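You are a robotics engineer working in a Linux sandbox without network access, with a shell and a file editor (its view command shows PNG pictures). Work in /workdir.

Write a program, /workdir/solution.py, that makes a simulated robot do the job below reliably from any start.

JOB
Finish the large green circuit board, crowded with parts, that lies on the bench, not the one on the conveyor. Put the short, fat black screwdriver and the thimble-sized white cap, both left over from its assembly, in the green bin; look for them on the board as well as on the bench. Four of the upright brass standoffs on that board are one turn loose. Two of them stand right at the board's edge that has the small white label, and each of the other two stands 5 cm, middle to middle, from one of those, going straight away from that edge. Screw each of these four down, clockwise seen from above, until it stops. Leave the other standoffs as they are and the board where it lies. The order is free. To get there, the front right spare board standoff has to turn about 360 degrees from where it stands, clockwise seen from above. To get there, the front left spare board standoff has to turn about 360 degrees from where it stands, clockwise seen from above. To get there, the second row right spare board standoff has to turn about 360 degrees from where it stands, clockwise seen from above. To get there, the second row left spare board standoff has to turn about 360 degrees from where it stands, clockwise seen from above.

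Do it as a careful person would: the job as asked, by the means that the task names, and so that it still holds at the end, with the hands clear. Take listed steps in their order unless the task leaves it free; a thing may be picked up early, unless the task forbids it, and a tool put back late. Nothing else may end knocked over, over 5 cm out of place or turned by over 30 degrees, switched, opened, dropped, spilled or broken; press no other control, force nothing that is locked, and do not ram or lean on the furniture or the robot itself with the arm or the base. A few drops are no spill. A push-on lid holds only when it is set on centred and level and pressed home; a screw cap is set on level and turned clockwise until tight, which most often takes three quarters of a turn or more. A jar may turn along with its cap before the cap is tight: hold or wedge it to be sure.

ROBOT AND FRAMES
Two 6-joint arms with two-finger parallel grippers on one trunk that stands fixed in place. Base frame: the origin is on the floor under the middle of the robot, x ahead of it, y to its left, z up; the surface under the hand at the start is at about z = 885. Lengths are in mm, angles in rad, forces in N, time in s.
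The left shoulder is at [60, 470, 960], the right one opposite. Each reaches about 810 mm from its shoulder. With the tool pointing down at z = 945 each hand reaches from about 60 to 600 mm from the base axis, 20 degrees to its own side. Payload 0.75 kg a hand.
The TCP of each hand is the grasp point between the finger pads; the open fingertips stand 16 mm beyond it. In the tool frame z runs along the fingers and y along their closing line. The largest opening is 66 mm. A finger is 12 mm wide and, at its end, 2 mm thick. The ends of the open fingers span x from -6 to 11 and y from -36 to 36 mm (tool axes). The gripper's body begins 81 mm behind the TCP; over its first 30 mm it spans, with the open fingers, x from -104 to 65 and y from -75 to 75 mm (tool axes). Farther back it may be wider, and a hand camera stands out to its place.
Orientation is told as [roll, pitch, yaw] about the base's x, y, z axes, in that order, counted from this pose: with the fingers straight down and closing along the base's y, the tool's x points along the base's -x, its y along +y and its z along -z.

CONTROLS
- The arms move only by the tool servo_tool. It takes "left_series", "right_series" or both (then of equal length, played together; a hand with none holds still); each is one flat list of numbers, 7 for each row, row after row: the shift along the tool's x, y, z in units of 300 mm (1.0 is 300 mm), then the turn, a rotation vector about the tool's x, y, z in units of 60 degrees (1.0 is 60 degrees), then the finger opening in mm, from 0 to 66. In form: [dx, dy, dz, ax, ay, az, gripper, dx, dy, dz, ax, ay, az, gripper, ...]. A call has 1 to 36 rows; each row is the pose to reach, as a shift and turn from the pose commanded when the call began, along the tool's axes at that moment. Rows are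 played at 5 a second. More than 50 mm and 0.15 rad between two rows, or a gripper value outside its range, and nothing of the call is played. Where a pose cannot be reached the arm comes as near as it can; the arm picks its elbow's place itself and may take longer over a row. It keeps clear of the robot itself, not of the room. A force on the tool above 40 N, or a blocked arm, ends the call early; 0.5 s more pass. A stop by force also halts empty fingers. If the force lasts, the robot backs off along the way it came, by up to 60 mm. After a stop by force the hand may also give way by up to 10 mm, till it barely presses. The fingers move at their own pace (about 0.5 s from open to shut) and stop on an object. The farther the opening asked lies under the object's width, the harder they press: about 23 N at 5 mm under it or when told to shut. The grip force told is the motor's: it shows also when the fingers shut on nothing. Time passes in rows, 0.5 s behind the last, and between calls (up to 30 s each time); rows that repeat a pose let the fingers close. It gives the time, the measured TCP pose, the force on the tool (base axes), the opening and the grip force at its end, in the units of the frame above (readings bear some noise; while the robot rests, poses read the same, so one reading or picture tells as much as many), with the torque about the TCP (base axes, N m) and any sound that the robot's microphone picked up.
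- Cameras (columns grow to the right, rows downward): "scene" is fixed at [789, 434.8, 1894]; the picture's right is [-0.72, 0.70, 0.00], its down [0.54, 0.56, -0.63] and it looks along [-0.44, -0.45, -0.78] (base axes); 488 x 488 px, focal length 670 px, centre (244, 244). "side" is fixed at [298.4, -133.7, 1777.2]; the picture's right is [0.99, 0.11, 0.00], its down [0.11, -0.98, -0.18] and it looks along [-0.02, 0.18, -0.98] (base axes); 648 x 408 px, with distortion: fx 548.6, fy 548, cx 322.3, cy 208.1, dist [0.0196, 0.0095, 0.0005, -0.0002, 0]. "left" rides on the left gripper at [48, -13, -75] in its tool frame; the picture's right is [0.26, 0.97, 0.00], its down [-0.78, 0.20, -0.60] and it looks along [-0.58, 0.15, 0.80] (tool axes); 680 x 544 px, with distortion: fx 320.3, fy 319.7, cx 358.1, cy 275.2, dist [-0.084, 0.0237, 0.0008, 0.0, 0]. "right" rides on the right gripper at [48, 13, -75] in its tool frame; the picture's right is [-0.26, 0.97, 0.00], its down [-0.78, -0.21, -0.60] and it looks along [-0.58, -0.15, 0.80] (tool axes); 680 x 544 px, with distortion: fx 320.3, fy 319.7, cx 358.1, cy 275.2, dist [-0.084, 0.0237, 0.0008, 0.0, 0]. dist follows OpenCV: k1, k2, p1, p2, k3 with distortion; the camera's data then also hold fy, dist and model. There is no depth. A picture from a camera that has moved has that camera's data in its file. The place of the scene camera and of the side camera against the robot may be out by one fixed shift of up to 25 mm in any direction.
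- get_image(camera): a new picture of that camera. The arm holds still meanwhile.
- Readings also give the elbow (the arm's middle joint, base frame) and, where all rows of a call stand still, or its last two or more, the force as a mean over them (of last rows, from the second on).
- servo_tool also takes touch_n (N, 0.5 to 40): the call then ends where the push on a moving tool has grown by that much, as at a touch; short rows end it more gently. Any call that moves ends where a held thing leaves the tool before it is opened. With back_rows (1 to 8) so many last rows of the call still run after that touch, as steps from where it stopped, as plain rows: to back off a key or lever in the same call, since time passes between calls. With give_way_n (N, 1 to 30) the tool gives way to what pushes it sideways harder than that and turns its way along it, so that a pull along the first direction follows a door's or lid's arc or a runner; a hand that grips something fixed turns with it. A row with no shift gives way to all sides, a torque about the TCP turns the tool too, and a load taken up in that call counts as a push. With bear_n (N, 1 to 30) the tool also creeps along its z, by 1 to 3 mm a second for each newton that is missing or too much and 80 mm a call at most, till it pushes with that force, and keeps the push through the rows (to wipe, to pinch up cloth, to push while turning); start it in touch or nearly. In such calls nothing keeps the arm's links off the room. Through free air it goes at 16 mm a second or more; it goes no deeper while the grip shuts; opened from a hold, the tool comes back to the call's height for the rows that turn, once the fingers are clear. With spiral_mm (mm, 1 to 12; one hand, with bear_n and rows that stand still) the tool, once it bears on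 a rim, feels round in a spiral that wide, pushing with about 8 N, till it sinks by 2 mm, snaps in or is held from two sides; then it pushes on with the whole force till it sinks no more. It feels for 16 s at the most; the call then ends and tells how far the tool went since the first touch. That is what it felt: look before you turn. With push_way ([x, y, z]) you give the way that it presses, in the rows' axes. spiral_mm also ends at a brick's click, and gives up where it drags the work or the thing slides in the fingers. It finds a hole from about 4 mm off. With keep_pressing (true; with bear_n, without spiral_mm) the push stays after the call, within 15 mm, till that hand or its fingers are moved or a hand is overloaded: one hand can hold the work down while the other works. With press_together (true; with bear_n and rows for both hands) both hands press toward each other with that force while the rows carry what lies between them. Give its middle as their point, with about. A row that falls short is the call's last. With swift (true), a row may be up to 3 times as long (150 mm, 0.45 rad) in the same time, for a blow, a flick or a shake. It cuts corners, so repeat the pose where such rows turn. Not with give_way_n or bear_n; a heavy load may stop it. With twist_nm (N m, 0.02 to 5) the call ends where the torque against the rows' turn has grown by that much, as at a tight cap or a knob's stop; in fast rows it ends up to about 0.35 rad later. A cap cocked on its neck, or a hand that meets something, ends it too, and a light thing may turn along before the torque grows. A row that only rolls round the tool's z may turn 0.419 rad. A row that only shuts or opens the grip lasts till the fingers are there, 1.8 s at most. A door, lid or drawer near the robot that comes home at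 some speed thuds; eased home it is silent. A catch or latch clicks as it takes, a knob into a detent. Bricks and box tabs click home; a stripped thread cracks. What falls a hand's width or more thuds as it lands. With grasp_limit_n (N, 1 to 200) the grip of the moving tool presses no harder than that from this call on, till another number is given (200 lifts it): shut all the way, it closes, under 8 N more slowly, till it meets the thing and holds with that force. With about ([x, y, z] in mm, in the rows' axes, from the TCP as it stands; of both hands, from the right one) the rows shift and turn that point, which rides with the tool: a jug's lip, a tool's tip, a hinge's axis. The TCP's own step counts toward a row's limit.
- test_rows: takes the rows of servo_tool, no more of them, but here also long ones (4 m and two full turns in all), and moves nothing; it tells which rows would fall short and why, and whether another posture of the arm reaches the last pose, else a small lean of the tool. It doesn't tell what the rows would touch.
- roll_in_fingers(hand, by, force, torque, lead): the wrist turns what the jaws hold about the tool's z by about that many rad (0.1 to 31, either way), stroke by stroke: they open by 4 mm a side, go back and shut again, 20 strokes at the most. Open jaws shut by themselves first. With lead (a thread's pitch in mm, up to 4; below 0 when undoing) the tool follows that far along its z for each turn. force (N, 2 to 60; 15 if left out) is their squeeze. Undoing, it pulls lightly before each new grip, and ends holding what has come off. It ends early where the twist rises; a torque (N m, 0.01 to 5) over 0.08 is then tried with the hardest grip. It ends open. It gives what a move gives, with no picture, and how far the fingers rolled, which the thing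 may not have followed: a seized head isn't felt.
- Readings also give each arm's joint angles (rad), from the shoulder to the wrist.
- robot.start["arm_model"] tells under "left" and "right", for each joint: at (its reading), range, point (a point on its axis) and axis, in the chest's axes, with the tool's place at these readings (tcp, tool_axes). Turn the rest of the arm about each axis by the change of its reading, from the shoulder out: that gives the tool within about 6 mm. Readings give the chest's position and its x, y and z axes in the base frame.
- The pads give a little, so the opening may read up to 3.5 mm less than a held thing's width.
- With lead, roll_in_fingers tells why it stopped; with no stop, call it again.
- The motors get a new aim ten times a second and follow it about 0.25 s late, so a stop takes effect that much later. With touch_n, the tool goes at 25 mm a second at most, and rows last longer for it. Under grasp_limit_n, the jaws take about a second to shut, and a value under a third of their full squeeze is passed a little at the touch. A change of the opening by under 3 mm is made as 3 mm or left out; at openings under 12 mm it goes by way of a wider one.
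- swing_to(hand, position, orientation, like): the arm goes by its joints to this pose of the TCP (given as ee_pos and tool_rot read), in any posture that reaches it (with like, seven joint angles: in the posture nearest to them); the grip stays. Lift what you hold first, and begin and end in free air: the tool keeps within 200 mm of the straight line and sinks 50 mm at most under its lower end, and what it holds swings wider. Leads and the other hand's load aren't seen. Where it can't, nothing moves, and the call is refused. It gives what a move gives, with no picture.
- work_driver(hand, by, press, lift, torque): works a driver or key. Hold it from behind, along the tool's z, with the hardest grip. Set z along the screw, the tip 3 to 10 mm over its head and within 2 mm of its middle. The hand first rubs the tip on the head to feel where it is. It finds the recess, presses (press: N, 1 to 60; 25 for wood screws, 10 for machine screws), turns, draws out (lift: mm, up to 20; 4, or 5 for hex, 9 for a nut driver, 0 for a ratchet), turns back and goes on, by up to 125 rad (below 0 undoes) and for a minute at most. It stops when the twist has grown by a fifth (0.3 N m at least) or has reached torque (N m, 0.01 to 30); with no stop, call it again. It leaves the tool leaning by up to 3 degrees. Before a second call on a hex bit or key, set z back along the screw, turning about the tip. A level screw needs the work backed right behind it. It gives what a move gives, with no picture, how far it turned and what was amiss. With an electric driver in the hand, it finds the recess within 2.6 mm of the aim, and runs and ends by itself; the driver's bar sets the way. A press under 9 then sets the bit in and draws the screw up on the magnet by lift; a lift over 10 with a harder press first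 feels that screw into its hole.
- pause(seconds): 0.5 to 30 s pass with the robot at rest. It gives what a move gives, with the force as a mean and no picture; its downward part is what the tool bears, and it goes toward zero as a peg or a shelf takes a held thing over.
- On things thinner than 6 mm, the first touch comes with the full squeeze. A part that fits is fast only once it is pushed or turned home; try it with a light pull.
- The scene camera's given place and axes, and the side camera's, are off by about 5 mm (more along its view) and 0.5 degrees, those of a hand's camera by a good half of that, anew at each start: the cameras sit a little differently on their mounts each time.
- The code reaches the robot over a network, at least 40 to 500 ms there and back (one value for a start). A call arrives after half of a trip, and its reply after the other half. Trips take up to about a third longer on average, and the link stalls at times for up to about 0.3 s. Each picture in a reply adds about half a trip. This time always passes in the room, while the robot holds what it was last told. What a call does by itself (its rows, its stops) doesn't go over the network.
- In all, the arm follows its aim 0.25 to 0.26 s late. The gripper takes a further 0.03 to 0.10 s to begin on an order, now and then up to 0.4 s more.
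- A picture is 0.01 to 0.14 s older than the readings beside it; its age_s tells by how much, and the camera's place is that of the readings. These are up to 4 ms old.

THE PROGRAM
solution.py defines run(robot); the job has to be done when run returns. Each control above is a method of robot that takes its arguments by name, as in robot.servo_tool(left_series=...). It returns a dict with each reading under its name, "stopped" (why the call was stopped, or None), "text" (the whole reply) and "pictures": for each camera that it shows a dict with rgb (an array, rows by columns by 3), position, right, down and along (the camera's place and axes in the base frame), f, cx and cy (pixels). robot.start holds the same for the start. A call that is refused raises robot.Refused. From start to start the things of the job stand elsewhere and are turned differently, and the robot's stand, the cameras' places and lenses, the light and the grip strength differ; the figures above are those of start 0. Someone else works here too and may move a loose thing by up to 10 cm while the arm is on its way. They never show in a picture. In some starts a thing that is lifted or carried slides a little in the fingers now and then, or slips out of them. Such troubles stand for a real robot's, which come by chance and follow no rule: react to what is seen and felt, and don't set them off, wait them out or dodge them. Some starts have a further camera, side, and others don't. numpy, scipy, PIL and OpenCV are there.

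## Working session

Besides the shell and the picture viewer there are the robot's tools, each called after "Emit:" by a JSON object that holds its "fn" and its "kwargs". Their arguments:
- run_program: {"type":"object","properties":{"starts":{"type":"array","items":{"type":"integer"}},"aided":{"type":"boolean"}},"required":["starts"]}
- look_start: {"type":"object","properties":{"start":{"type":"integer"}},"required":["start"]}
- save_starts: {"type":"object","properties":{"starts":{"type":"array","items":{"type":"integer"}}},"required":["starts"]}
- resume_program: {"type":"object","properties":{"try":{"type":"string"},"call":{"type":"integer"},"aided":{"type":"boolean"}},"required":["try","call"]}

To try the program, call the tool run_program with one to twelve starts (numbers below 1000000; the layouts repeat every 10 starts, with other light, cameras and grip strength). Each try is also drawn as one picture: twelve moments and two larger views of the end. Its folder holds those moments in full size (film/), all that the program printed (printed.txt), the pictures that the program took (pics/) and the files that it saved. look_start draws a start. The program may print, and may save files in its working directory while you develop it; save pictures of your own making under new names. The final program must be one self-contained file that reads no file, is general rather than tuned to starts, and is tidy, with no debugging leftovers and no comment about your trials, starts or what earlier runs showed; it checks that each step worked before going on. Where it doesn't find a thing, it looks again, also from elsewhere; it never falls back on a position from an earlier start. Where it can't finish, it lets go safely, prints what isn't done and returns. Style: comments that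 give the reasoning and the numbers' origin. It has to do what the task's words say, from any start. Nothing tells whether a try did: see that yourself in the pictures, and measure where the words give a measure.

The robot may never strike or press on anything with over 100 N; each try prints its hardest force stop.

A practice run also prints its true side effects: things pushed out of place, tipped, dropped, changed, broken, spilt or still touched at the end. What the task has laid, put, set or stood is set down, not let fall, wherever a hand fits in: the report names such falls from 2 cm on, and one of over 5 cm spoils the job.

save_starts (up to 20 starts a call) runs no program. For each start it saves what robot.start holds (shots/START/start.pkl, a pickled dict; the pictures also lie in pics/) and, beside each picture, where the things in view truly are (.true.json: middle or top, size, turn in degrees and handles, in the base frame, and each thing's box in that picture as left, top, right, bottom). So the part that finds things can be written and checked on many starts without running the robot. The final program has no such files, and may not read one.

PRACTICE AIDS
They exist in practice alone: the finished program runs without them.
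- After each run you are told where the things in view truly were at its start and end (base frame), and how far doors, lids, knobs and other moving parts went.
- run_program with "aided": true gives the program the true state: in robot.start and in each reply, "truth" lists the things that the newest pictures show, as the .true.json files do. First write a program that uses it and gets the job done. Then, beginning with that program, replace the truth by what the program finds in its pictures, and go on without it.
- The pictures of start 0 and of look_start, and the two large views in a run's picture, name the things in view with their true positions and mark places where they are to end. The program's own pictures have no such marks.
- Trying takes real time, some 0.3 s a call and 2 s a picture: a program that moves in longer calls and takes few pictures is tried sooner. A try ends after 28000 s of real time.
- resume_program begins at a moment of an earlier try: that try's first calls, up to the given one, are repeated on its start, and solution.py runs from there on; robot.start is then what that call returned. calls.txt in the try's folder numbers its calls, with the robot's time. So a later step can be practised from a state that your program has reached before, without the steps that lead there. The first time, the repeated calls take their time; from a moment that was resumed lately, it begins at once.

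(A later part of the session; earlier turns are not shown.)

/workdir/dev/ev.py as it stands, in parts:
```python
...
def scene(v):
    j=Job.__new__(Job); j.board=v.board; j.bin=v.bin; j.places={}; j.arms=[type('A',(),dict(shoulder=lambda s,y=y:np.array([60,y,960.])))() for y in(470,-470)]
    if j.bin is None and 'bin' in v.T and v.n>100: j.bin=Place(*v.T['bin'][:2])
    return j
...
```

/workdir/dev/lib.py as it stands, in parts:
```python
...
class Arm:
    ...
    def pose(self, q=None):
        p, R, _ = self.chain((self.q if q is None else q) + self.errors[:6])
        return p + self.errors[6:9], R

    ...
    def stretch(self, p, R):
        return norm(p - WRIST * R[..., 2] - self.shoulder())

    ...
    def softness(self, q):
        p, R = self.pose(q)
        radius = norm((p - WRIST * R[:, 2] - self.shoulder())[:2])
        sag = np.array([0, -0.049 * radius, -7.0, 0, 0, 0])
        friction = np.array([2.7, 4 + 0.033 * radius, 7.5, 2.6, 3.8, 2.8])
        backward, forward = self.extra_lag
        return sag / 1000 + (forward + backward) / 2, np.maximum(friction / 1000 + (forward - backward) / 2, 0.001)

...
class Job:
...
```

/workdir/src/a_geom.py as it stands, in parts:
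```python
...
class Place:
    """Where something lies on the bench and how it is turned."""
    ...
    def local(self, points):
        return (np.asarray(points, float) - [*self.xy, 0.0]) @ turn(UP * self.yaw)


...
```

Emit:
{"fn": "run_program", "kwargs": {"starts": [30,32,36], "aided": true}}

```text
start 30: the program ran to its end; ended at 531 s after 284 calls; force stops 1, the hardest at 40 N; side effects: pass bin was pushed out of place; picture: runs/013_start30/film.png
truly, at the start (base frame, mm): stubby screwdriver middle [460.0, 70.0, 903.0], turned -90.0 degrees; green pass bin top [353.0, -125.0, 888.0], turned 13.0 degrees; front right spare board standoff middle [311.0, -8.0, 903.0], turned to 1080.0 degrees (shut 0.0, open 1440.0); front left spare board standoff middle [314.0, 147.0, 903.0], turned to 1080.0 degrees (shut 0.0, open 1440.0); second row right spare board standoff middle [364.0, -6.0, 903.0], turned to 1080.0 degrees (shut 0.0, open 1440.0); second row left spare board standoff middle [364.0, 152.0, 903.0], turned to 1080.0 degrees (shut 0.0, open 1440.0); white dust cap middle [493.0, -75.0, 894.0], turned 72.0 degrees; second row middle spare board standoff middle [341.0, 64.0, 902.0], turned to 1440.0 degrees (shut 0.0, open 1440.0); green pass bin middle [354.0, -125.0, 907.0], turned 13.0 degrees; third row left spare board standoff middle [414.0, 150.0, 902.0], turned to 1440.0 degrees (shut 0.0, open 1440.0); third row right spare board standoff middle [418.0, 64.0, 902.0], turned to 1440.0 degrees (shut 0.0, open 1440.0); spare circuit board middle [430.0, 100.0, 902.0], turned -90.0 degrees; left edge near spare board standoff middle [406.0, 208.0, 902.0], turned to 1440.0 degrees (shut 0.0, open 1440.0); left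 edge far spare board standoff middle [447.0, 208.0, 902.0], turned to 1440.0 degrees (shut 0.0, open 1440.0); rear left spare board standoff middle [529.0, 143.0, 902.0], turned to 1440.0 degrees (shut 0.0, open 1440.0); rear right spare board standoff middle [532.0, -8.0, 902.0], turned to 1440.0 degrees (shut 0.0, open 1440.0)
truly, at the end (base frame, mm): stubby screwdriver middle [423.0, -56.0, 915.0], turned 45.0 degrees; green pass bin top [407.0, -13.0, 915.0], turned 57.0 degrees; front right spare board standoff middle [310.0, -4.0, 903.0], turned to 1080.0 degrees (shut 0.0, open 1440.0); front left spare board standoff middle [312.0, 151.0, 903.0], turned to 1080.0 degrees (shut 0.0, open 1440.0); second row left spare board standoff middle [362.0, 156.0, 903.0], turned to 1080.0 degrees (shut 0.0, open 1440.0); white dust cap middle [455.0, -9.0, 922.0], turned -28.0 degrees; green pass bin middle [409.0, -17.0, 934.0], turned 57.0 degrees; third row right spare board standoff middle [416.0, 68.0, 902.0], turned to 1440.0 degrees (shut 0.0, open 1440.0); spare circuit board middle [428.0, 104.0, 902.0], turned -90.0 degrees; rear right spare board standoff middle [531.0, -3.0, 902.0], turned to 1440.0 degrees (shut 0.0, open 1440.0); second row middle spare board standoff middle [339.0, 68.0, 902.0], turned to 1440.0 degrees (shut 0.0, open 1440.0); third row left spare board standoff middle [413.0, 154.0, 902.0], turned to 1440.0 degrees (shut 0.0, open 1440.0); rear left spare board standoff middle [527.0, 147.0, 902.0], turned to 1440.0 degrees (shut 0.0, open 1440.0); left edge far spare board standoff middle [445.0, 212.0, 902.0], turned to 1440.0 degrees (shut 0.0, open 1440.0); left edge near spare board standoff middle [404.0, 212.0, 902.0], turned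 to 1440.0 degrees (shut 0.0, open 1440.0); orange driver cord middle [607.0, -89.0, 892.0]
truly, parts that move: front right spare board standoff turns from 0 (shut) to 1440 (open) degrees: 1080 at the start, 1080 to 1080 on the way, 1080 at the end; front left spare board standoff turns from 0 (shut) to 1440 (open) degrees: 1080 at the start, 1080 to 1080 on the way, 1080 at the end; second row right spare board standoff turns from 0 (shut) to 1440 (open) degrees: 1080 at the start, 1080 to 1080 on the way, 1080 at the end; second row left spare board standoff turns from 0 (shut) to 1440 (open) degrees: 1080 at the start, 1080 to 1080 on the way, 1080 at the end; second row middle spare board standoff turns from 0 (shut) to 1440 (open) degrees: 1440 at the start, 1440 to 1440 on the way, 1440 at the end; third row left spare board standoff turns from 0 (shut) to 1440 (open) degrees: 1440 at the start, 1440 to 1440 on the way, 1440 at the end; third row right spare board standoff turns from 0 (shut) to 1440 (open) degrees: 1440 at the start, 1440 to 1440 on the way, 1440 at the end; left edge near spare board standoff turns from 0 (shut) to 1440 (open) degrees: 1440 at the start, 1440 to 1440 on the way, 1440 at the end
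cal [10, 7, 4, 3, 9] [25.9 19.4 -0.5]; cal [9, 9, 8, 7, 5] [-24.8  21.2  -0.4];    none bin 25 ['look', 'look_at']
   relay ('2.76', array([465.3, -54.5, 922.6]))
   TROUBLE the robot refused a move of the right arm: row 1 steps farther than a row can; nothing moved
   relay ('2.76', array([465.3, -54.5, 922.6]))
   ease pick right 52 [ 0.4  0.1 -1.9] pitch 42
   bin_spot w31 ('0.69', array([11.7,  0. ]), 'pitch 21 tilt 22')
   moved driver [ 371 -121  967] by 220 tilt 21
   ease set_down right 60 [ 0.2 -0.7  0.6] pitch 21
   moved driver [ 377 -118  904] by 63 tilt 0
   ease pick right 83 [ 2.5  0.7 -2.3] pitch 9
   width 17.2
   moved st cap [479 -82 894] by 16 tilt 90
drop 0 [479.3 -85. ] 9 90
   ease pick right 107 [-0.2  0.2 -0.7] pitch 6
   width 17.5
   moved st cap [527 -50 894] by 58 tilt 90
drop 1 [528.8 -55.5] 9 90
   ease pick right 133 [ 1.9  2.9 -0.8] pitch 21
   width 18.7
   moved st cap [543 -52 894] by 16 tilt 0
drop 2 [544.7 -58.3] 9 0
   ease pick right 159 [0.8 0.6 3.8] pitch 24
   width 17.2
   moved st cap [509 -62 894] by 35 tilt 90
drop 3 [510.2 -66.6] 9 90
   ease pick right 182 [0.  0.1 0.5] pitch 15
   width 17.8
   moved st cap [499 -77 894] by 18 tilt 90
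drop 4 [499.5 -81. ] 9 90
   ease pick right 205 [ 0.6 -0.2  1.1] pitch 12
   width 17.8
   moved st cap [ 605 -175  894] by 144 tilt 0
drop 5 [ 600.3 -184.4] 9 0
   ease pick right 228 [-0.6 -0.7 -1.5] pitch 18
   width 17.0
   moved st cap [ 408 -150  897] by 199 tilt 90
drop 6 [ 404.8 -149.3] 12 90
   ease pick right 251 [ 0.2 -0.   0.2] pitch 0
   width 20.3
   moved st cap [473   9 927] by 174 tilt 78
   moved driver [425 -49 916] by 85 tilt 126
   moved ss bin [414  -9 937] by 132 tilt 20
drop 7 [477.9   6.2] 42 78
   STOP call 277 stopped in row 6 (right hand): the force on the tool passed its limit at 40 N (the readings are from after the
   TROUBLE the right arm was stopped in row 6 (right hand): the force on the tool passed its limit at 40 N (the readings are from after the stop); the commanded pose is now the measured one
   moved st cap [455  -9 922] by 26 tilt 78
   moved driver [423 -56 915] by 7 tilt 115
   moved ss bin [409 -17 934] by 10 tilt 17
['could not drop: the right arm was stopped in row 6 (right hand): the force on the tool passed its limit at 40 N (the readings are from after the stop); the commanded pose is now the measured one']
cpu 38

start 32: the program ran to its end; ended at 410 s after 248 calls; force stops 0; side effects: none; picture: runs/013_start32/film.png
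truly, at the start (base frame, mm): stubby screwdriver middle [460.0, 70.0, 903.0], turned -90.0 degrees; green pass bin top [384.0, -114.0, 888.0], turned -92.0 degrees; front right spare board standoff middle [311.0, -8.0, 903.0], turned to 1080.0 degrees (shut 0.0, open 1440.0); front left spare board standoff middle [314.0, 147.0, 903.0], turned to 1080.0 degrees (shut 0.0, open 1440.0); second row right spare board standoff middle [364.0, -6.0, 903.0], turned to 1080.0 degrees (shut 0.0, open 1440.0); second row left spare board standoff middle [364.0, 152.0, 903.0], turned to 1080.0 degrees (shut 0.0, open 1440.0); white dust cap middle [523.0, -93.0, 894.0], turned 19.0 degrees; left edge near spare board standoff middle [406.0, 208.0, 902.0], turned to 1440.0 degrees (shut 0.0, open 1440.0); third row left spare board standoff middle [414.0, 150.0, 902.0], turned to 1440.0 degrees (shut 0.0, open 1440.0); second row middle spare board standoff middle [341.0, 64.0, 902.0], turned to 1440.0 degrees (shut 0.0, open 1440.0); green pass bin middle [384.0, -116.0, 907.0], turned -92.0 degrees; left edge far spare board standoff middle [447.0, 208.0, 902.0], turned to 1440.0 degrees (shut 0.0, open 1440.0); spare circuit board middle [430.0, 100.0, 902.0], turned -90.0 degrees; third row right spare board standoff middle [418.0, 64.0, 902.0], turned to 1440.0 degrees (shut 0.0, open 1440.0); rear left spare board standoff middle [529.0, 143.0, 902.0], turned to 1440.0 degrees (shut 0.0, open 1440.0); rear right spare board standoff middle [532.0, -8.0, 902.0], turned to 1440.0 degrees (shut 0.0, open 1440.0)
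truly, at the end (base frame, mm): stubby screwdriver middle [430.0, 41.0, 933.0], turned -91.0 degrees; green pass bin top [384.0, -114.0, 888.0], turned -92.0 degrees; front right spare board standoff middle [295.0, -17.0, 903.0], turned to 1080.0 degrees (shut 0.0, open 1440.0); front left spare board standoff middle [305.0, 137.0, 903.0], turned to 1080.0 degrees (shut 0.0, open 1440.0); second row right spare board standoff middle [348.0, -18.0, 903.0], turned to 1080.0 degrees (shut 0.0, open 1440.0); second row left spare board standoff middle [355.0, 140.0, 903.0], turned to 1080.0 degrees (shut 0.0, open 1440.0); white dust cap middle [511.0, -92.0, 894.0], turned 19.0 degrees; rear right spare board standoff middle [515.0, -27.0, 902.0], turned to 1440.0 degrees (shut 0.0, open 1440.0); orange driver cord middle [602.0, -101.0, 892.0]; green pass bin middle [384.0, -116.0, 907.0], turned -92.0 degrees; third row right spare board standoff middle [405.0, 49.0, 902.0], turned to 1440.0 degrees (shut 0.0, open 1440.0); spare circuit board middle [419.0, 85.0, 902.0], turned -93.0 degrees; rear left spare board standoff middle [520.0, 123.0, 902.0], turned to 1440.0 degrees (shut 0.0, open 1440.0); second row middle spare board standoff middle [328.0, 53.0, 902.0], turned to 1440.0 degrees (shut 0.0, open 1440.0); third row left spare board standoff middle [406.0, 136.0, 902.0], turned to 1440.0 degrees (shut 0.0, open 1440.0); left edge near spare board standoff middle [400.0, 194.0, 902.0], turned to 1440.0 degrees (shut 0.0, open 1440.0)
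truly, parts that move: front right spare board standoff turns from 0 (shut) to 1440 (open) degrees: 1080 at the start, 1080 to 1080 on the way, 1080 at the end; front left spare board standoff turns from 0 (shut) to 1440 (open) degrees: 1080 at the start, 1080 to 1080 on the way, 1080 at the end; second row right spare board standoff turns from 0 (shut) to 1440 (open) degrees: 1080 at the start, 1080 to 1080 on the way, 1080 at the end; second row left spare board standoff turns from 0 (shut) to 1440 (open) degrees: 1080 at the start, 1080 to 1080 on the way, 1080 at the end; left edge near spare board standoff turns from 0 (shut) to 1440 (open) degrees: 1440 at the start, 1440 to 1440 on the way, 1440 at the end; third row left spare board standoff turns from 0 (shut) to 1440 (open) degrees: 1440 at the start, 1440 to 1440 on the way, 1440 at the end; second row middle spare board standoff turns from 0 (shut) to 1440 (open) degrees: 1440 at the start, 1440 to 1440 on the way, 1440 at the end; left edge far spare board standoff turns from 0 (shut) to 1440 (open) degrees: 1440 at the start, 1440 to 1440 on the way, 1440 at the end
cal [9, 7, 4, 5, 7] [ -8.1 -18.1   1. ]; cal [5, 7, 5, 3, 4] [ 17.1 -16.   -0.7];    none bin 25 ['look', 'look_at']
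   relay ('2.64', array([489.7, -54.7, 922.3]))
   ease pick right 43 [-1.5  0.1 -1.8] pitch 42
   bin_spot w32 ('0.71', array([-21.8,   0. ]), 'pitch 21 tilt 21')
   STOP call 46 stopped in row 6 (right hand): the held thing left the tool; the commanded pose is now the measured one
   TROUBLE the right arm was stopped in row 6 (right hand): the held thing left the tool; the commanded pose is now the measured one
   moved driver [429  41 933] by 52 tilt 61
   ERR bin 51 ['look', 'look_at'] [-22.1 -13.7] -3 score 0.78
   none screwdriver 56 ['look', 'look_at']
   none screwdriver 60 ['look', 'look_at']
   none screwdriver 60 ['look', 'look_at']
   none screwdriver 64 ['look', 'look_at']
   ERR screwdriver 66 ['look', 'look_at'] [ -8.3 -30.2] 21 score 0.48
   relay ('2.11', array([488.3, -66.8, 922.5]))
   TROUBLE the screwdriver is out of the right hand's reach
   ease pick right 85 [1.  0.5 6.5] pitch 21
   TROUBLE the fingers missed the cap
   ease pick right 104 [0.3 0.9 6.2] pitch 21
   TROUBLE the fingers missed the cap
   ease pick right 123 [ 1.3 -0.2  5.7] pitch 21
   TROUBLE the fingers missed the cap
   ease pick right 142 [ 1.3 -0.1  5.7] pitch 21
   TROUBLE the fingers missed the cap
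   ease pick right 161 [0.8 0.3 5.2] pitch 21
   TROUBLE the fingers missed the cap
   ease pick right 177 [1.  1.1 2.3] pitch 21
   width 9.8
drop 5 [549.6 -75.4] 9 0
   ease pick right 203 [0.1 1.7 6. ] pitch 21
   TROUBLE the fingers missed the cap
   moved st cap [511 -92 894] by 13 tilt 0
   ease pick right 222 [1.  0.4 5.1] pitch 18
   TROUBLE the fingers missed the cap
   ease pick right 241 [0.6 0.4 5.4] pitch 18
   TROUBLE the fingers missed the cap
["could not sd: the screwdriver is out of the right hand's reach", 'could not drop: the fingers missed the cap', 'could not drop: the fingers missed the cap', 'could not drop: the fingers missed the cap', 'could not drop: the fingers missed the cap', 'could not drop: the fingers missed the cap', 'could not drop: the fingers missed the cap', 'could not drop: the fingers missed the cap', 'could not drop: the fingers missed the cap']
cpu 38

start 36: the program ran to its end; ended at 345 s after 176 calls; force stops 0; side effects: white dust cap was let fall 4 cm into its place; picture: runs/013_start36/film.png
truly, at the start (base frame, mm): stubby screwdriver middle [410.0, 70.0, 903.0], turned -90.0 degrees; green pass bin top [319.0, -228.0, 888.0], turned 6.0 degrees; front right spare board standoff middle [261.0, -8.0, 903.0], turned to 1080.0 degrees (shut 0.0, open 1440.0); front left spare board standoff middle [264.0, 147.0, 903.0], turned to 1080.0 degrees (shut 0.0, open 1440.0); second row right spare board standoff middle [314.0, -6.0, 903.0], turned to 1080.0 degrees (shut 0.0, open 1440.0); second row left spare board standoff middle [314.0, 152.0, 903.0], turned to 1080.0 degrees (shut 0.0, open 1440.0); white dust cap middle [463.0, -58.0, 894.0], turned -33.0 degrees; second row middle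 spare board standoff middle [291.0, 64.0, 902.0], turned to 1440.0 degrees (shut 0.0, open 1440.0); third row left spare board standoff middle [364.0, 150.0, 902.0], turned to 1440.0 degrees (shut 0.0, open 1440.0); left edge near spare board standoff middle [356.0, 208.0, 902.0], turned to 1440.0 degrees (shut 0.0, open 1440.0); third row right spare board standoff middle [368.0, 64.0, 902.0], turned to 1440.0 degrees (shut 0.0, open 1440.0); green pass bin middle [320.0, -228.0, 907.0], turned 6.0 degrees; spare circuit board middle [380.0, 100.0, 902.0], turned -90.0 degrees; left edge far spare board standoff middle [397.0, 208.0, 902.0], turned to 1440.0 degrees (shut 0.0, open 1440.0); rear left spare board standoff middle [479.0, 143.0, 902.0], turned to 1440.0 degrees (shut 0.0, open 1440.0); rear right spare board standoff middle [482.0, -8.0, 902.0], turned to 1440.0 degrees (shut 0.0, open 1440.0)
truly, at the end (base frame, mm): stubby screwdriver middle [305.0, -230.0, 904.0], turned -176.0 degrees; green pass bin top [319.0, -228.0, 888.0], turned 6.0 degrees; front right spare board standoff middle [262.0, -10.0, 903.0], turned to 1080.0 degrees (shut 0.0, open 1440.0); front left spare board standoff middle [265.0, 145.0, 903.0], turned to 1080.0 degrees (shut 0.0, open 1440.0); second row right spare board standoff middle [315.0, -8.0, 903.0], turned to 1080.0 degrees (shut 0.0, open 1440.0); second row left spare board standoff middle [315.0, 150.0, 903.0], turned to 1080.0 degrees (shut 0.0, open 1440.0); white dust cap middle [533.0, 53.0, 894.0], turned 45.0 degrees; rear left spare board standoff middle [480.0, 141.0, 902.0], turned to 1440.0 degrees (shut 0.0, open 1440.0); rear right spare board standoff middle [483.0, -10.0, 902.0], turned to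 1440.0 degrees (shut 0.0, open 1440.0); spare circuit board middle [381.0, 98.0, 902.0], turned -90.0 degrees; third row right spare board standoff middle [369.0, 62.0, 902.0], turned to 1440.0 degrees (shut 0.0, open 1440.0); third row left spare board standoff middle [366.0, 148.0, 902.0], turned to 1440.0 degrees (shut 0.0, open 1440.0); orange driver cord middle [555.0, -89.0, 892.0]; green pass bin middle [320.0, -228.0, 907.0], turned 6.0 degrees; second row middle spare board standoff middle [292.0, 62.0, 902.0], turned to 1440.0 degrees (shut 0.0, open 1440.0); amber standoff driver middle [573.0, 380.0, 913.0], turned 180.0 degrees
truly, parts that move: front right spare board standoff turns from 0 (shut) to 1440 (open) degrees: 1080 at the start, 1080 to 1080 on the way, 1080 at the end; front left spare board standoff turns from 0 (shut) to 1440 (open) degrees: 1080 at the start, 1080 to 1080 on the way, 1080 at the end; second row right spare board standoff turns from 0 (shut) to 1440 (open) degrees: 1080 at the start, 1080 to 1080 on the way, 1080 at the end; second row left spare board standoff turns from 0 (shut) to 1440 (open) degrees: 1080 at the start, 1080 to 1080 on the way, 1080 at the end; second row middle spare board standoff turns from 0 (shut) to 1440 (open) degrees: 1440 at the start, 1440 to 1440 on the way, 1440 at the end; third row left spare board standoff turns from 0 (shut) to 1440 (open) degrees: 1440 at the start, 1440 to 1440 on the way, 1440 at the end; left edge near spare board standoff turns from 0 (shut) to 1440 (open) degrees: 1440 at the start, 1440 to 1440 on the way, 1440 at the end; third row right spare board standoff turns from 0 (shut) to 1440 (open) degrees: 1440 at the start, 1440 to 1440 on the way, 1440 at the end
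cal [9, 8, 4, 5, 9] [ -6.1 -16.   -1. ]; cal [9, 9, 8, 6, 6] [  0.9 -15.1   4.2];    none bin 25 ['look', 'look_at']
   none screwdriver 27 ['look', 'look_at']
   relay ('0.31', array([256.4, -90.8, 918.1]))
   ease pick left 42 [-0.9  1.9 -3.7] pitch 0
   relay ('0.31', array([256.6, -89.3, 915.7]))
   ease set_down left 49 [ 0.8 -0.   2.3] pitch 9
   moved driver [251 -88 901] by 224 tilt 22
   ease pick right 66 [-0.2  0.9  0.3] pitch 0
   bin_spot w30 ('0.17', array([-5.6,  0. ]), 'pitch 0 tilt 1')
   moved driver [ 305 -229  958] by 161 tilt 21
   ease set_down right 74 [-0.7 -0.7 -1.1] pitch 0
   moved driver [ 305 -230  904] by 54 tilt 22
   ease pick right 94 [-0.2 -0.6 -3.3] pitch 6
   width 17.3
   moved st cap [447 -74 894] by 23 tilt 90
drop 0 [445.9 -82. ] 9 90
   ease pick right 120 [-0.6 -0.7 -0.8] pitch 0
   width 16.9
   moved st cap [493  -2 900] by 86 tilt 118
drop 1 [490.4  -9. ] 15 118
   ease pick right 149 [ 0.8 -0.3  1.2] pitch 24
   TROUBLE the fingers missed the cap
   moved st cap [533  53 894] by 68 tilt 180
   TROUBLE the cap is out of the right hand's reach
   TROUBLE the cap is out of the right hand's reach
   TROUBLE the cap is out of the right hand's reach
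   TROUBLE the cap is out of the right hand's reach
   TROUBLE the cap is out of the right hand's reach
   TROUBLE the cap is out of the right hand's reach
['could not drop: the fingers missed the cap', "could not drop: the cap is out of the right hand's reach", "could not drop: the cap is out of the right hand's reach", "could not drop: the cap is out of the right hand's reach", "could not drop: the cap is out of the right hand's reach", "could not drop: the cap is out of the right hand's reach", "could not drop: the cap is out of the right hand's reach"]
cpu 37
```

```bash
cd /workdir && cat > dev/w7.py <<'E'
import sys,time; sys.path.insert(0,'dev')
from data import *; from lib import *
np.set_printoptions(precision=0,suppress=True,linewidth=200)
run,a,b=sys.argv[1],int(sys.argv[2]),int(sys.argv[3])
class R: start=pickle.load(open(f'shots/{run[-1]}/start.pkl','rb'))
job=Job(R); L=pickle.load(open(f'runs/{run}/log.pkl','rb'))
for n,side,who,q0,aims,q,lag,F,r in L['cm']:
    if a<=n<=b:
        arm=getattr(job,side); v=[v for v in L['views'] if v['side']==side and v['n']<=n][-1]; board=Place(*v['board']); dp=v['pose'][0]-arm.pose(v['q'])[0]
        sag,fr=arm.softness(q); p,Rm=arm.pose(q); p=p+dp; d=aims[-1]-q-sag
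        print(n,who[:3],len(aims),board.local(p)-[0,0,885],'aim',board.local(arm.pose(aims[-1])[0]+dp)-[0,0,885],'defl',1000*d,'F',F,'st %.0f'%arm.stretch(*arm.pose(q)),'el %.2f %.2f'%(q[2],aims[-1][2]),'lag',(1000*lag[:,1:3]).ravel(),r and r[:20])
E
python dev/w7.py 013_start32 34 48; python dev/w7.py 013_start30 28 36;  python dev/w7.py 013_start30 48 56; sed -n 44,48p runs/013_start32/calls.txt
```

```text
35 fin 2 [ 29. -28.  84.] aim [ 30. -29. 120.] defl [ -2. -16. -11.   1.   2.   2.] F [ 0.  1. -7.] st 595 el 0.57 0.55 lag [  4.   4.  -6. -12.] None
36 fol 3 [ 31. -27.  62.] aim [ 32. -27.  99.] defl [ -2. -22.   1.   4.  -7.  -0.] F [16. 17. -1.] st 586 el 0.71 0.70 lag [  4.   4.  -6. -12.] None
37 fol 4 [ 33. -27.  46.] aim [ 34. -26.  53.] defl [ 0. 20.  4.  5. -3. -2.] F [3. 2. 5.] st 581 el 0.77 0.77 lag [  3.   4.  -6. -10.] None
38 fol 3 [ 33. -27.  36.] aim [ 31. -25.  42.] defl [  2.  20.   9.   9.  -4. -10.] F [3. 2. 7.] st 579 el 0.79 0.79 lag [ 3.  4. -5. -7.] None
39 fol 3 [ 30. -26.  27.] aim [ 30. -25.  36.] defl [ 2. 16.  6.  1. -3.  2.] F [5. 3. 5.] st 578 el 0.80 0.80 lag [ 3.  4. -4. -3.] None
40 fol 2 [ 33. -26.  32.] aim [ 33. -24.  66.] defl [  2. -23.  10.   4.  -3.  -6.] F [10.  9. -3.] st 579 el 0.79 0.79 lag [ 3.  4. -5. -2.] None
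41 fol 2 [ 32. -26.  32.] aim [ 32. -25.  64.] defl [  1. -25.  21.  11. -10. -11.] F [ 8.  7. -3.] st 579 el 0.79 0.80 lag [ 1. 11. -5. -2.] None
42 fol 2 [ 30. -27.  28.] aim [ 31. -25.  63.] defl [  1. -28.  15.   5.  -8.  -5.] F [22. 22. -1.] st 578 el 0.80 0.81 lag [-1. 11. -5.  6.] None
43 rel 1 [ 30. -27.  27.] aim [ 31. -26.  49.] defl [ 0. -2.  4. -0.  2. -0.] F [13. 12.  2.] st 577 el 0.81 0.81 lag [-3. 11. -5.  7.] None
44 fin 2 [ 30. -27.  27.] aim [ 31. -26.  49.] defl [-0. -2.  3. -0.  3. -2.] F [14. 14.  2.] st 577 el 0.81 0.81 lag [-3. 11. -5.  7.] None
45 fol 7 [ 28. -28.  84.] aim [ 28. -26. 100.] defl [  1.  24. -29.   4.  14.   1.] F [-16. -16.  -5.] st 590 el 0.65 0.62 lag [-3. 11. -5.  7.] None
46 fol 14 [ -5. -94.  85.] aim [ -55. -194.  108.] defl [ -33. -293.  377. -159.   73.   17.] F [6. 4. 2.] st 543 el 1.11 1.48 lag [-3. -5. -2.  7.] stopped in row 6 (ri
47 rel 1 [ -5. -95.  86.] aim [ -6. -94. 104.] defl [-1. -2.  3.  7.  0. -6.] F [ 1.  1. -6.] st 544 el 1.11 1.11 lag [-3. -5. -2.  7.] None
48 fin 2 [ -5. -94.  87.] aim [ -6. -94. 104.] defl [ 1. -2.  4.  3. -1. -3.] F [ 3.  4. -4.] st 544 el 1.11 1.11 lag [-3. -5. -2.  7.] None
28 fol 11 [-149. -449.  205.] aim [-151. -451.  210.] defl [ -5. -12.   9.   2.  -3.   2.] F [10.  7.  9.] st 413 el 1.84 1.84 lag [-1.  0. -1.  1.] None
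29 fol 14 [ 17.  21. 140.] aim [ 16.  17. 148.] defl [  5.  24. -17.   2.  11.  -3.] F [-16.  16.  -8.] st 560 el 0.98 0.96 lag [ 4.  3. -4.  2.] None
31 fol 14 [-201.  222.  205.] aim [-204.  226.  210.] defl [-11. -12.   9.   3.   7.  -5.] F [ 8. -8.  6.] st 402 el 1.89 1.89 lag [ 4. -3. -0.  2.] None
32 fol 22 [ 19. -24. 103.] aim [ 19. -20. 116.] defl [  4.  32. -33.   2.  10.   2.] F [-23. -23.  -6.] st 594 el 0.59 0.55 lag [-0.  0. -1.  1.] None
33 fol 2 [ 20. -23.  83.] aim [ 17. -22. 119.] defl [  4. -24.   5.   4.  -5.  -4.] F [28. 26.  3.] st 589 el 0.66 0.66 lag [ -0. -13.   4.   1.] None
35 fin 2 [ 28. -29.  81.] aim [ 26. -28. 118.] defl [  4. -23.   1.  -1.  -4.   7.] F [27. 26.  3.] st 589 el 0.67 0.66 lag [ -1. -13.   4.  -1.] None
36 fol 2 [ 27. -28.  89.] aim [ 27. -26. 101.] defl [ 2. 19. -7.  3. -1.  4.] F [-24. -26.  -6.] st 592 el 0.62 0.60 lag [ -1. -13.   4.  -1.] None
48 fol 2 [ 29. -28.  64.] aim [ 26. -25.  69.] defl [  5.  19.  14.   7. -12.  -2.] F [4. 3. 6.] st 586 el 0.71 0.71 lag [-0. -1. -2. -0.] None
49 fol 4 [ 29. -28.  41.] aim [ 27. -25.  46.] defl [  3.  19.  17.  13. -16.  -9.] F [5. 4. 7.] st 581 el 0.77 0.78 lag [-0. -1. -3.  3.] None
50 fol 2 [ 30. -28.  31.] aim [ 33. -28.  38.] defl [ -4.  19.   9.  12. -10. -10.] F [-0.  0.  6.] st 578 el 0.80 0.80 lag [-0. -1. -4.  6.] None
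51 fol 2 [ 30. -27.  29.] aim [ 32. -27.  36.] defl [-3. 21. -1. -1.  3.  3.] F [6. 7. 6.] st 577 el 0.81 0.80 lag [-0. -1. -4.  4.] None
52 rel 1 [ 30. -27.  27.] aim [ 31. -25.  51.] defl [ 0. -2. -1.  2. -1.  1.] F [-10. -10.  -3.] st 577 el 0.81 0.80 lag [-0. -1. -2.  4.] None
53 fin 2 [ 30. -27.  28.] aim [ 31. -25.  51.] defl [ 1. -2. -1. -2. -1.  7.] F [15. 15.  1.] st 577 el 0.81 0.80 lag [-0. -1. -2.  4.] None
54 fol 7 [ 29. -26.  86.] aim [ 27. -24. 103.] defl [ 3. 12. -8.  3.  3.  2.] F [-22. -23.  -7.] st 592 el 0.63 0.61 lag [-0. -1. -2.  4.] None
55 fol 25 [ -58. -227.   91.] aim [ -58. -230.  113.] defl [ -3. -18.   1.  -1.  11.  -6.] F [16. 17.  1.] st 561 el 0.97 0.97 lag [-0. -1. -7.  4.] None
44 100.4 s servo_tool
45 102.6 s servo_tool
46 104.9 s servo_tool
47 105.8 s servo_tool
48 106.9 s servo_tool
```

```bash
cd /workdir && cat > dev/peek.py <<'E'
def run(robot):
    for cam in ('right','scene'):
        rep=robot.get_image(camera=cam)
        for t in rep.get('truth',[]):
            if t['name'] in('stubby screwdriver','spare circuit board','white dust cap'): print(cam,t['name'],t.get('centre'),t.get('yaw'),t.get('tilt'),t.get('size'))
    print(rep['right_grip_width'],rep['right_gripper_force'],rep['right_ee_pos'])
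E
cp dev/peek.py solution.py
```

```text
(no output)
```

Emit:
{"fn": "resume_program", "kwargs": {"try": "013_start32", "call": 45, "aided": true}}

```text
start 32: the program crashed; ended at 103 s after 2 calls; force stops 0; side effects: stubby is still touched; picture: runs/014_start32/film.png
truly, at the start (base frame, mm): stubby screwdriver middle [460.0, 70.0, 903.0], turned -90.0 degrees; green pass bin top [384.0, -114.0, 888.0], turned -92.0 degrees; front right spare board standoff middle [311.0, -8.0, 903.0], turned to 1080.0 degrees (shut 0.0, open 1440.0); front left spare board standoff middle [314.0, 147.0, 903.0], turned to 1080.0 degrees (shut 0.0, open 1440.0); second row right spare board standoff middle [364.0, -6.0, 903.0], turned to 1080.0 degrees (shut 0.0, open 1440.0); second row left spare board standoff middle [364.0, 152.0, 903.0], turned to 1080.0 degrees (shut 0.0, open 1440.0); white dust cap middle [523.0, -93.0, 894.0], turned 19.0 degrees; left edge near spare board standoff middle [406.0, 208.0, 902.0], turned to 1440.0 degrees (shut 0.0, open 1440.0); third row left spare board standoff middle [414.0, 150.0, 902.0], turned to 1440.0 degrees (shut 0.0, open 1440.0); second row middle spare board standoff middle [341.0, 64.0, 902.0], turned to 1440.0 degrees (shut 0.0, open 1440.0); green pass bin middle [384.0, -116.0, 907.0], turned -92.0 degrees; left edge far spare board standoff middle [447.0, 208.0, 902.0], turned to 1440.0 degrees (shut 0.0, open 1440.0); spare circuit board middle [430.0, 100.0, 902.0], turned -90.0 degrees; third row right spare board standoff middle [418.0, 64.0, 902.0], turned to 1440.0 degrees (shut 0.0, open 1440.0); rear left spare board standoff middle [529.0, 143.0, 902.0], turned to 1440.0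 degrees (shut 0.0, open 1440.0); rear right spare board standoff middle [532.0, -8.0, 902.0], turned to 1440.0 degrees (shut 0.0, open 1440.0)
truly, at the end (base frame, mm): stubby screwdriver middle [458.0, 67.0, 960.0], turned -90.0 degrees; green pass bin top [384.0, -114.0, 888.0], turned -92.0 degrees; front right spare board standoff middle [311.0, -8.0, 903.0], turned to 1080.0 degrees (shut 0.0, open 1440.0); front left spare board standoff middle [314.0, 147.0, 903.0], turned to 1080.0 degrees (shut 0.0, open 1440.0); second row right spare board standoff middle [364.0, -6.0, 903.0], turned to 1080.0 degrees (shut 0.0, open 1440.0); second row left spare board standoff middle [364.0, 152.0, 903.0], turned to 1080.0 degrees (shut 0.0, open 1440.0); white dust cap middle [523.0, -93.0, 894.0], turned 19.0 degrees; third row right spare board standoff middle [418.0, 64.0, 902.0], turned to 1440.0 degrees (shut 0.0, open 1440.0); spare circuit board middle [430.0, 100.0, 902.0], turned -90.0 degrees; third row left spare board standoff middle [414.0, 150.0, 902.0], turned to 1440.0 degrees (shut 0.0, open 1440.0); rear left spare board standoff middle [529.0, 143.0, 902.0], turned to 1440.0 degrees (shut 0.0, open 1440.0); rear right spare board standoff middle [532.0, -8.0, 902.0], turned to 1440.0 degrees (shut 0.0, open 1440.0); second row middle spare board standoff middle [341.0, 64.0, 902.0], turned to 1440.0 degrees (shut 0.0, open 1440.0); left edge far spare board standoff middle [447.0, 208.0, 902.0], turned to 1440.0 degrees (shut 0.0, open 1440.0); left edge near spare board standoff middle [406.0, 208.0, 902.0], turned to 1440.0 degrees (shut 0.0, open 1440.0); green pass bin middle [384.0, -116.0, 907.0], turned -92.0 degrees
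truly, parts that move: front right spare board standoff turns from 0 (shut) to 1440 (open) degrees: 1080 at the start, 1080 to 1080 on the way, 1080 at the end; front left spare board standoff turns from 0 (shut) to 1440 (open) degrees: 1080 at the start, 1080 to 1080 on the way, 1080 at the end; second row right spare board standoff turns from 0 (shut) to 1440 (open) degrees: 1080 at the start, 1080 to 1080 on the way, 1080 at the end; second row left spare board standoff turns from 0 (shut) to 1440 (open) degrees: 1080 at the start, 1080 to 1080 on the way, 1080 at the end; left edge near spare board standoff turns from 0 (shut) to 1440 (open) degrees: 1440 at the start, 1440 to 1440 on the way, 1440 at the end; third row left spare board standoff turns from 0 (shut) to 1440 (open) degrees: 1440 at the start, 1440 to 1440 on the way, 1440 at the end; second row middle spare board standoff turns from 0 (shut) to 1440 (open) degrees: 1440 at the start, 1440 to 1440 on the way, 1440 at the end; left edge far spare board standoff turns from 0 (shut) to 1440 (open) degrees: 1440 at the start, 1440 to 1440 on the way, 1440 at the end
right stubby screwdriver [458.0, 67.0, 959.0] -90.0 2 [95.0, 36.0, 33.0]
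right white dust cap [523.0, -93.0, 894.0] 19.0 0 [18.0, 18.0, 18.0]
right spare circuit board [430.0, 100.0, 902.0] -90.0 0 [228.0, 256.0, 35.0]
scene stubby screwdriver [458.0, 67.0, 960.0] -90.0 2 [95.0, 36.0, 33.0]
scene white dust cap [523.0, -93.0, 894.0] 19.0 0 [18.0, 18.0, 18.0]
scene spare circuit board [430.0, 100.0, 902.0] -90.0 0 [228.0, 256.0, 35.0]
Traceback (most recent call last):
  File "solution.py", line 6, in run
    print(rep['right_grip_width'],rep['right_gripper_force'],rep['right_ee_pos'])
          ~~~^^^^^^^^^^^^^^^^^^^^
KeyError: 'right_grip_width'
```

```bash
cd /workdir && sed -i '$d' dev/peek.py && cp dev/peek.py solution.py
```

```text
(no output)
```

Emit:
{"fn": "resume_program", "kwargs": {"try": "013_start32", "call": 46, "aided": true}}

```text
start 32: the program ran to its end; ended at 106 s after 2 calls; force stops 0; side effects: stubby is still touched; picture: runs/015_start32/film.png
truly, at the start (base frame, mm): stubby screwdriver middle [460.0, 70.0, 903.0], turned -90.0 degrees; green pass bin top [384.0, -114.0, 888.0], turned -92.0 degrees; front right spare board standoff middle [311.0, -8.0, 903.0], turned to 1080.0 degrees (shut 0.0, open 1440.0); front left spare board standoff middle [314.0, 147.0, 903.0], turned to 1080.0 degrees (shut 0.0, open 1440.0); second row right spare board standoff middle [364.0, -6.0, 903.0], turned to 1080.0 degrees (shut 0.0, open 1440.0); second row left spare board standoff middle [364.0, 152.0, 903.0], turned to 1080.0 degrees (shut 0.0, open 1440.0); white dust cap middle [523.0, -93.0, 894.0], turned 19.0 degrees; left edge near spare board standoff middle [406.0, 208.0, 902.0], turned to 1440.0 degrees (shut 0.0, open 1440.0); third row left spare board standoff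 middle [414.0, 150.0, 902.0], turned to 1440.0 degrees (shut 0.0, open 1440.0); second row middle spare board standoff middle [341.0, 64.0, 902.0], turned to 1440.0 degrees (shut 0.0, open 1440.0); green pass bin middle [384.0, -116.0, 907.0], turned -92.0 degrees; left edge far spare board standoff middle [447.0, 208.0, 902.0], turned to 1440.0 degrees (shut 0.0, open 1440.0); spare circuit board middle [430.0, 100.0, 902.0], turned -90.0 degrees; third row right spare board standoff middle [418.0, 64.0, 902.0], turned to 1440.0 degrees (shut 0.0, open 1440.0); rear left spare board standoff middle [529.0, 143.0, 902.0], turned to 1440.0 degrees (shut 0.0, open 1440.0); rear right spare board standoff middle [532.0, -8.0, 902.0], turned to 1440.0 degrees (shut 0.0, open 1440.0)
truly, at the end (base frame, mm): stubby screwdriver middle [430.0, 40.0, 934.0], turned -89.0 degrees; green pass bin top [384.0, -114.0, 888.0], turned -92.0 degrees; front right spare board standoff middle [295.0, -17.0, 903.0], turned to 1080.0 degrees (shut 0.0, open 1440.0); front left spare board standoff middle [305.0, 137.0, 903.0], turned to 1080.0 degrees (shut 0.0, open 1440.0); second row right spare board standoff middle [348.0, -18.0, 903.0], turned to 1080.0 degrees (shut 0.0, open 1440.0); second row left spare board standoff middle [355.0, 140.0, 903.0], turned to 1080.0 degrees (shut 0.0, open 1440.0); white dust cap middle [523.0, -93.0, 894.0], turned 19.0 degrees; third row right spare board standoff middle [405.0, 49.0, 902.0], turned to 1440.0 degrees (shut 0.0, open 1440.0); spare circuit board middle [419.0, 85.0, 902.0], turned -93.0 degrees; rear right spare board standoff middle [515.0, -27.0, 902.0], turned to 1440.0 degrees (shut 0.0, open 1440.0); second row middle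 spare board standoff middle [328.0, 53.0, 902.0], turned to 1440.0 degrees (shut 0.0, open 1440.0); green pass bin middle [384.0, -116.0, 907.0], turned -92.0 degrees; third row left spare board standoff middle [406.0, 136.0, 902.0], turned to 1440.0 degrees (shut 0.0, open 1440.0); rear left spare board standoff middle [520.0, 123.0, 902.0], turned to 1440.0 degrees (shut 0.0, open 1440.0); left edge far spare board standoff middle [441.0, 192.0, 902.0], turned to 1440.0 degrees (shut 0.0, open 1440.0); left edge near spare board standoff middle [400.0, 194.0, 902.0], turned to 1440.0 degrees (shut 0.0, open 1440.0)
truly, parts that move: front right spare board standoff turns from 0 (shut) to 1440 (open) degrees: 1080 at the start, 1080 to 1080 on the way, 1080 at the end; front left spare board standoff turns from 0 (shut) to 1440 (open) degrees: 1080 at the start, 1080 to 1080 on the way, 1080 at the end; second row right spare board standoff turns from 0 (shut) to 1440 (open) degrees: 1080 at the start, 1080 to 1080 on the way, 1080 at the end; second row left spare board standoff turns from 0 (shut) to 1440 (open) degrees: 1080 at the start, 1080 to 1080 on the way, 1080 at the end; left edge near spare board standoff turns from 0 (shut) to 1440 (open) degrees: 1440 at the start, 1440 to 1440 on the way, 1440 at the end; third row left spare board standoff turns from 0 (shut) to 1440 (open) degrees: 1440 at the start, 1440 to 1440 on the way, 1440 at the end; second row middle spare board standoff turns from 0 (shut) to 1440 (open) degrees: 1440 at the start, 1440 to 1440 on the way, 1440 at the end; left edge far spare board standoff turns from 0 (shut) to 1440 (open) degrees: 1440 at the start, 1440 to 1440 on the way, 1440 at the end
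right stubby screwdriver [430.0, 40.0, 934.0] -89.0 57 [95.0, 36.0, 33.0]
right white dust cap [523.0, -93.0, 894.0] 19.0 0 [18.0, 18.0, 18.0]
right spare circuit board [419.0, 85.0, 902.0] -93.0 0 [228.0, 256.0, 35.0]
scene stubby screwdriver [430.0, 40.0, 934.0] -89.0 57 [95.0, 36.0, 33.0]
scene white dust cap [523.0, -93.0, 894.0] 19.0 0 [18.0, 18.0, 18.0]
scene spare circuit board [419.0, 85.0, 902.0] -93.0 0 [228.0, 256.0, 35.0]
```

```bash
cd /workdir && ls runs/014_start32/pics runs/015_start32/pics runs/013_start32/pics | head -60 | tr '\n' ' '; python - <<'E'
import cv2,glob,numpy as np
ims=[]
for r in ('014','015'):
    a=cv2.imread(sorted(glob.glob(f'/workdir/runs/{r}_start32/pics/*right.png'))[-1]); b=cv2.imread(sorted(glob.glob(f'/workdir/runs/{r}_start32/pics/*scene.png'))[-1])
    ims.append(np.hstack([a,cv2.resize(b[220:488,60:328],(544,544),interpolation=cv2.INTER_CUBIC)]))
cv2.imwrite('/workdir/v/a.png',np.vstack(ims))
E
```

```text
runs/013_start32/pics: 000_left.json 000_left.png 000_right.json 000_right.png 000_scene.json 000_scene.png 000_side.json 000_side.png 005_left.json 005_left.png 007_left.json 007_left.png 010_left.json 010_left.png 013_left.json 013_left.png 015_left.json 015_left.png 019_right.json 019_right.png 022_right.json 022_right.png 025_right.json 025_right.png 028_right.json 028_right.png 030_right.json 030_right.png 033_right.json 033_right.png 035_right.json 035_right.png 039_left.json 039_left.png 045_right.json 045_right.png 066_right.json 066_right.png 070_left.json 070_left.png 072_left.json 072_left.png 074_left.json 074_left.png 077_left.json 077_left.png 080_left.json 080_left.png 082_left.json 082_left.png 085_left.json 085_left.png 090_right.json 090_right.png 094_right.json 094_right.png 097_right.json 097_right.png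 116_right.json 
```

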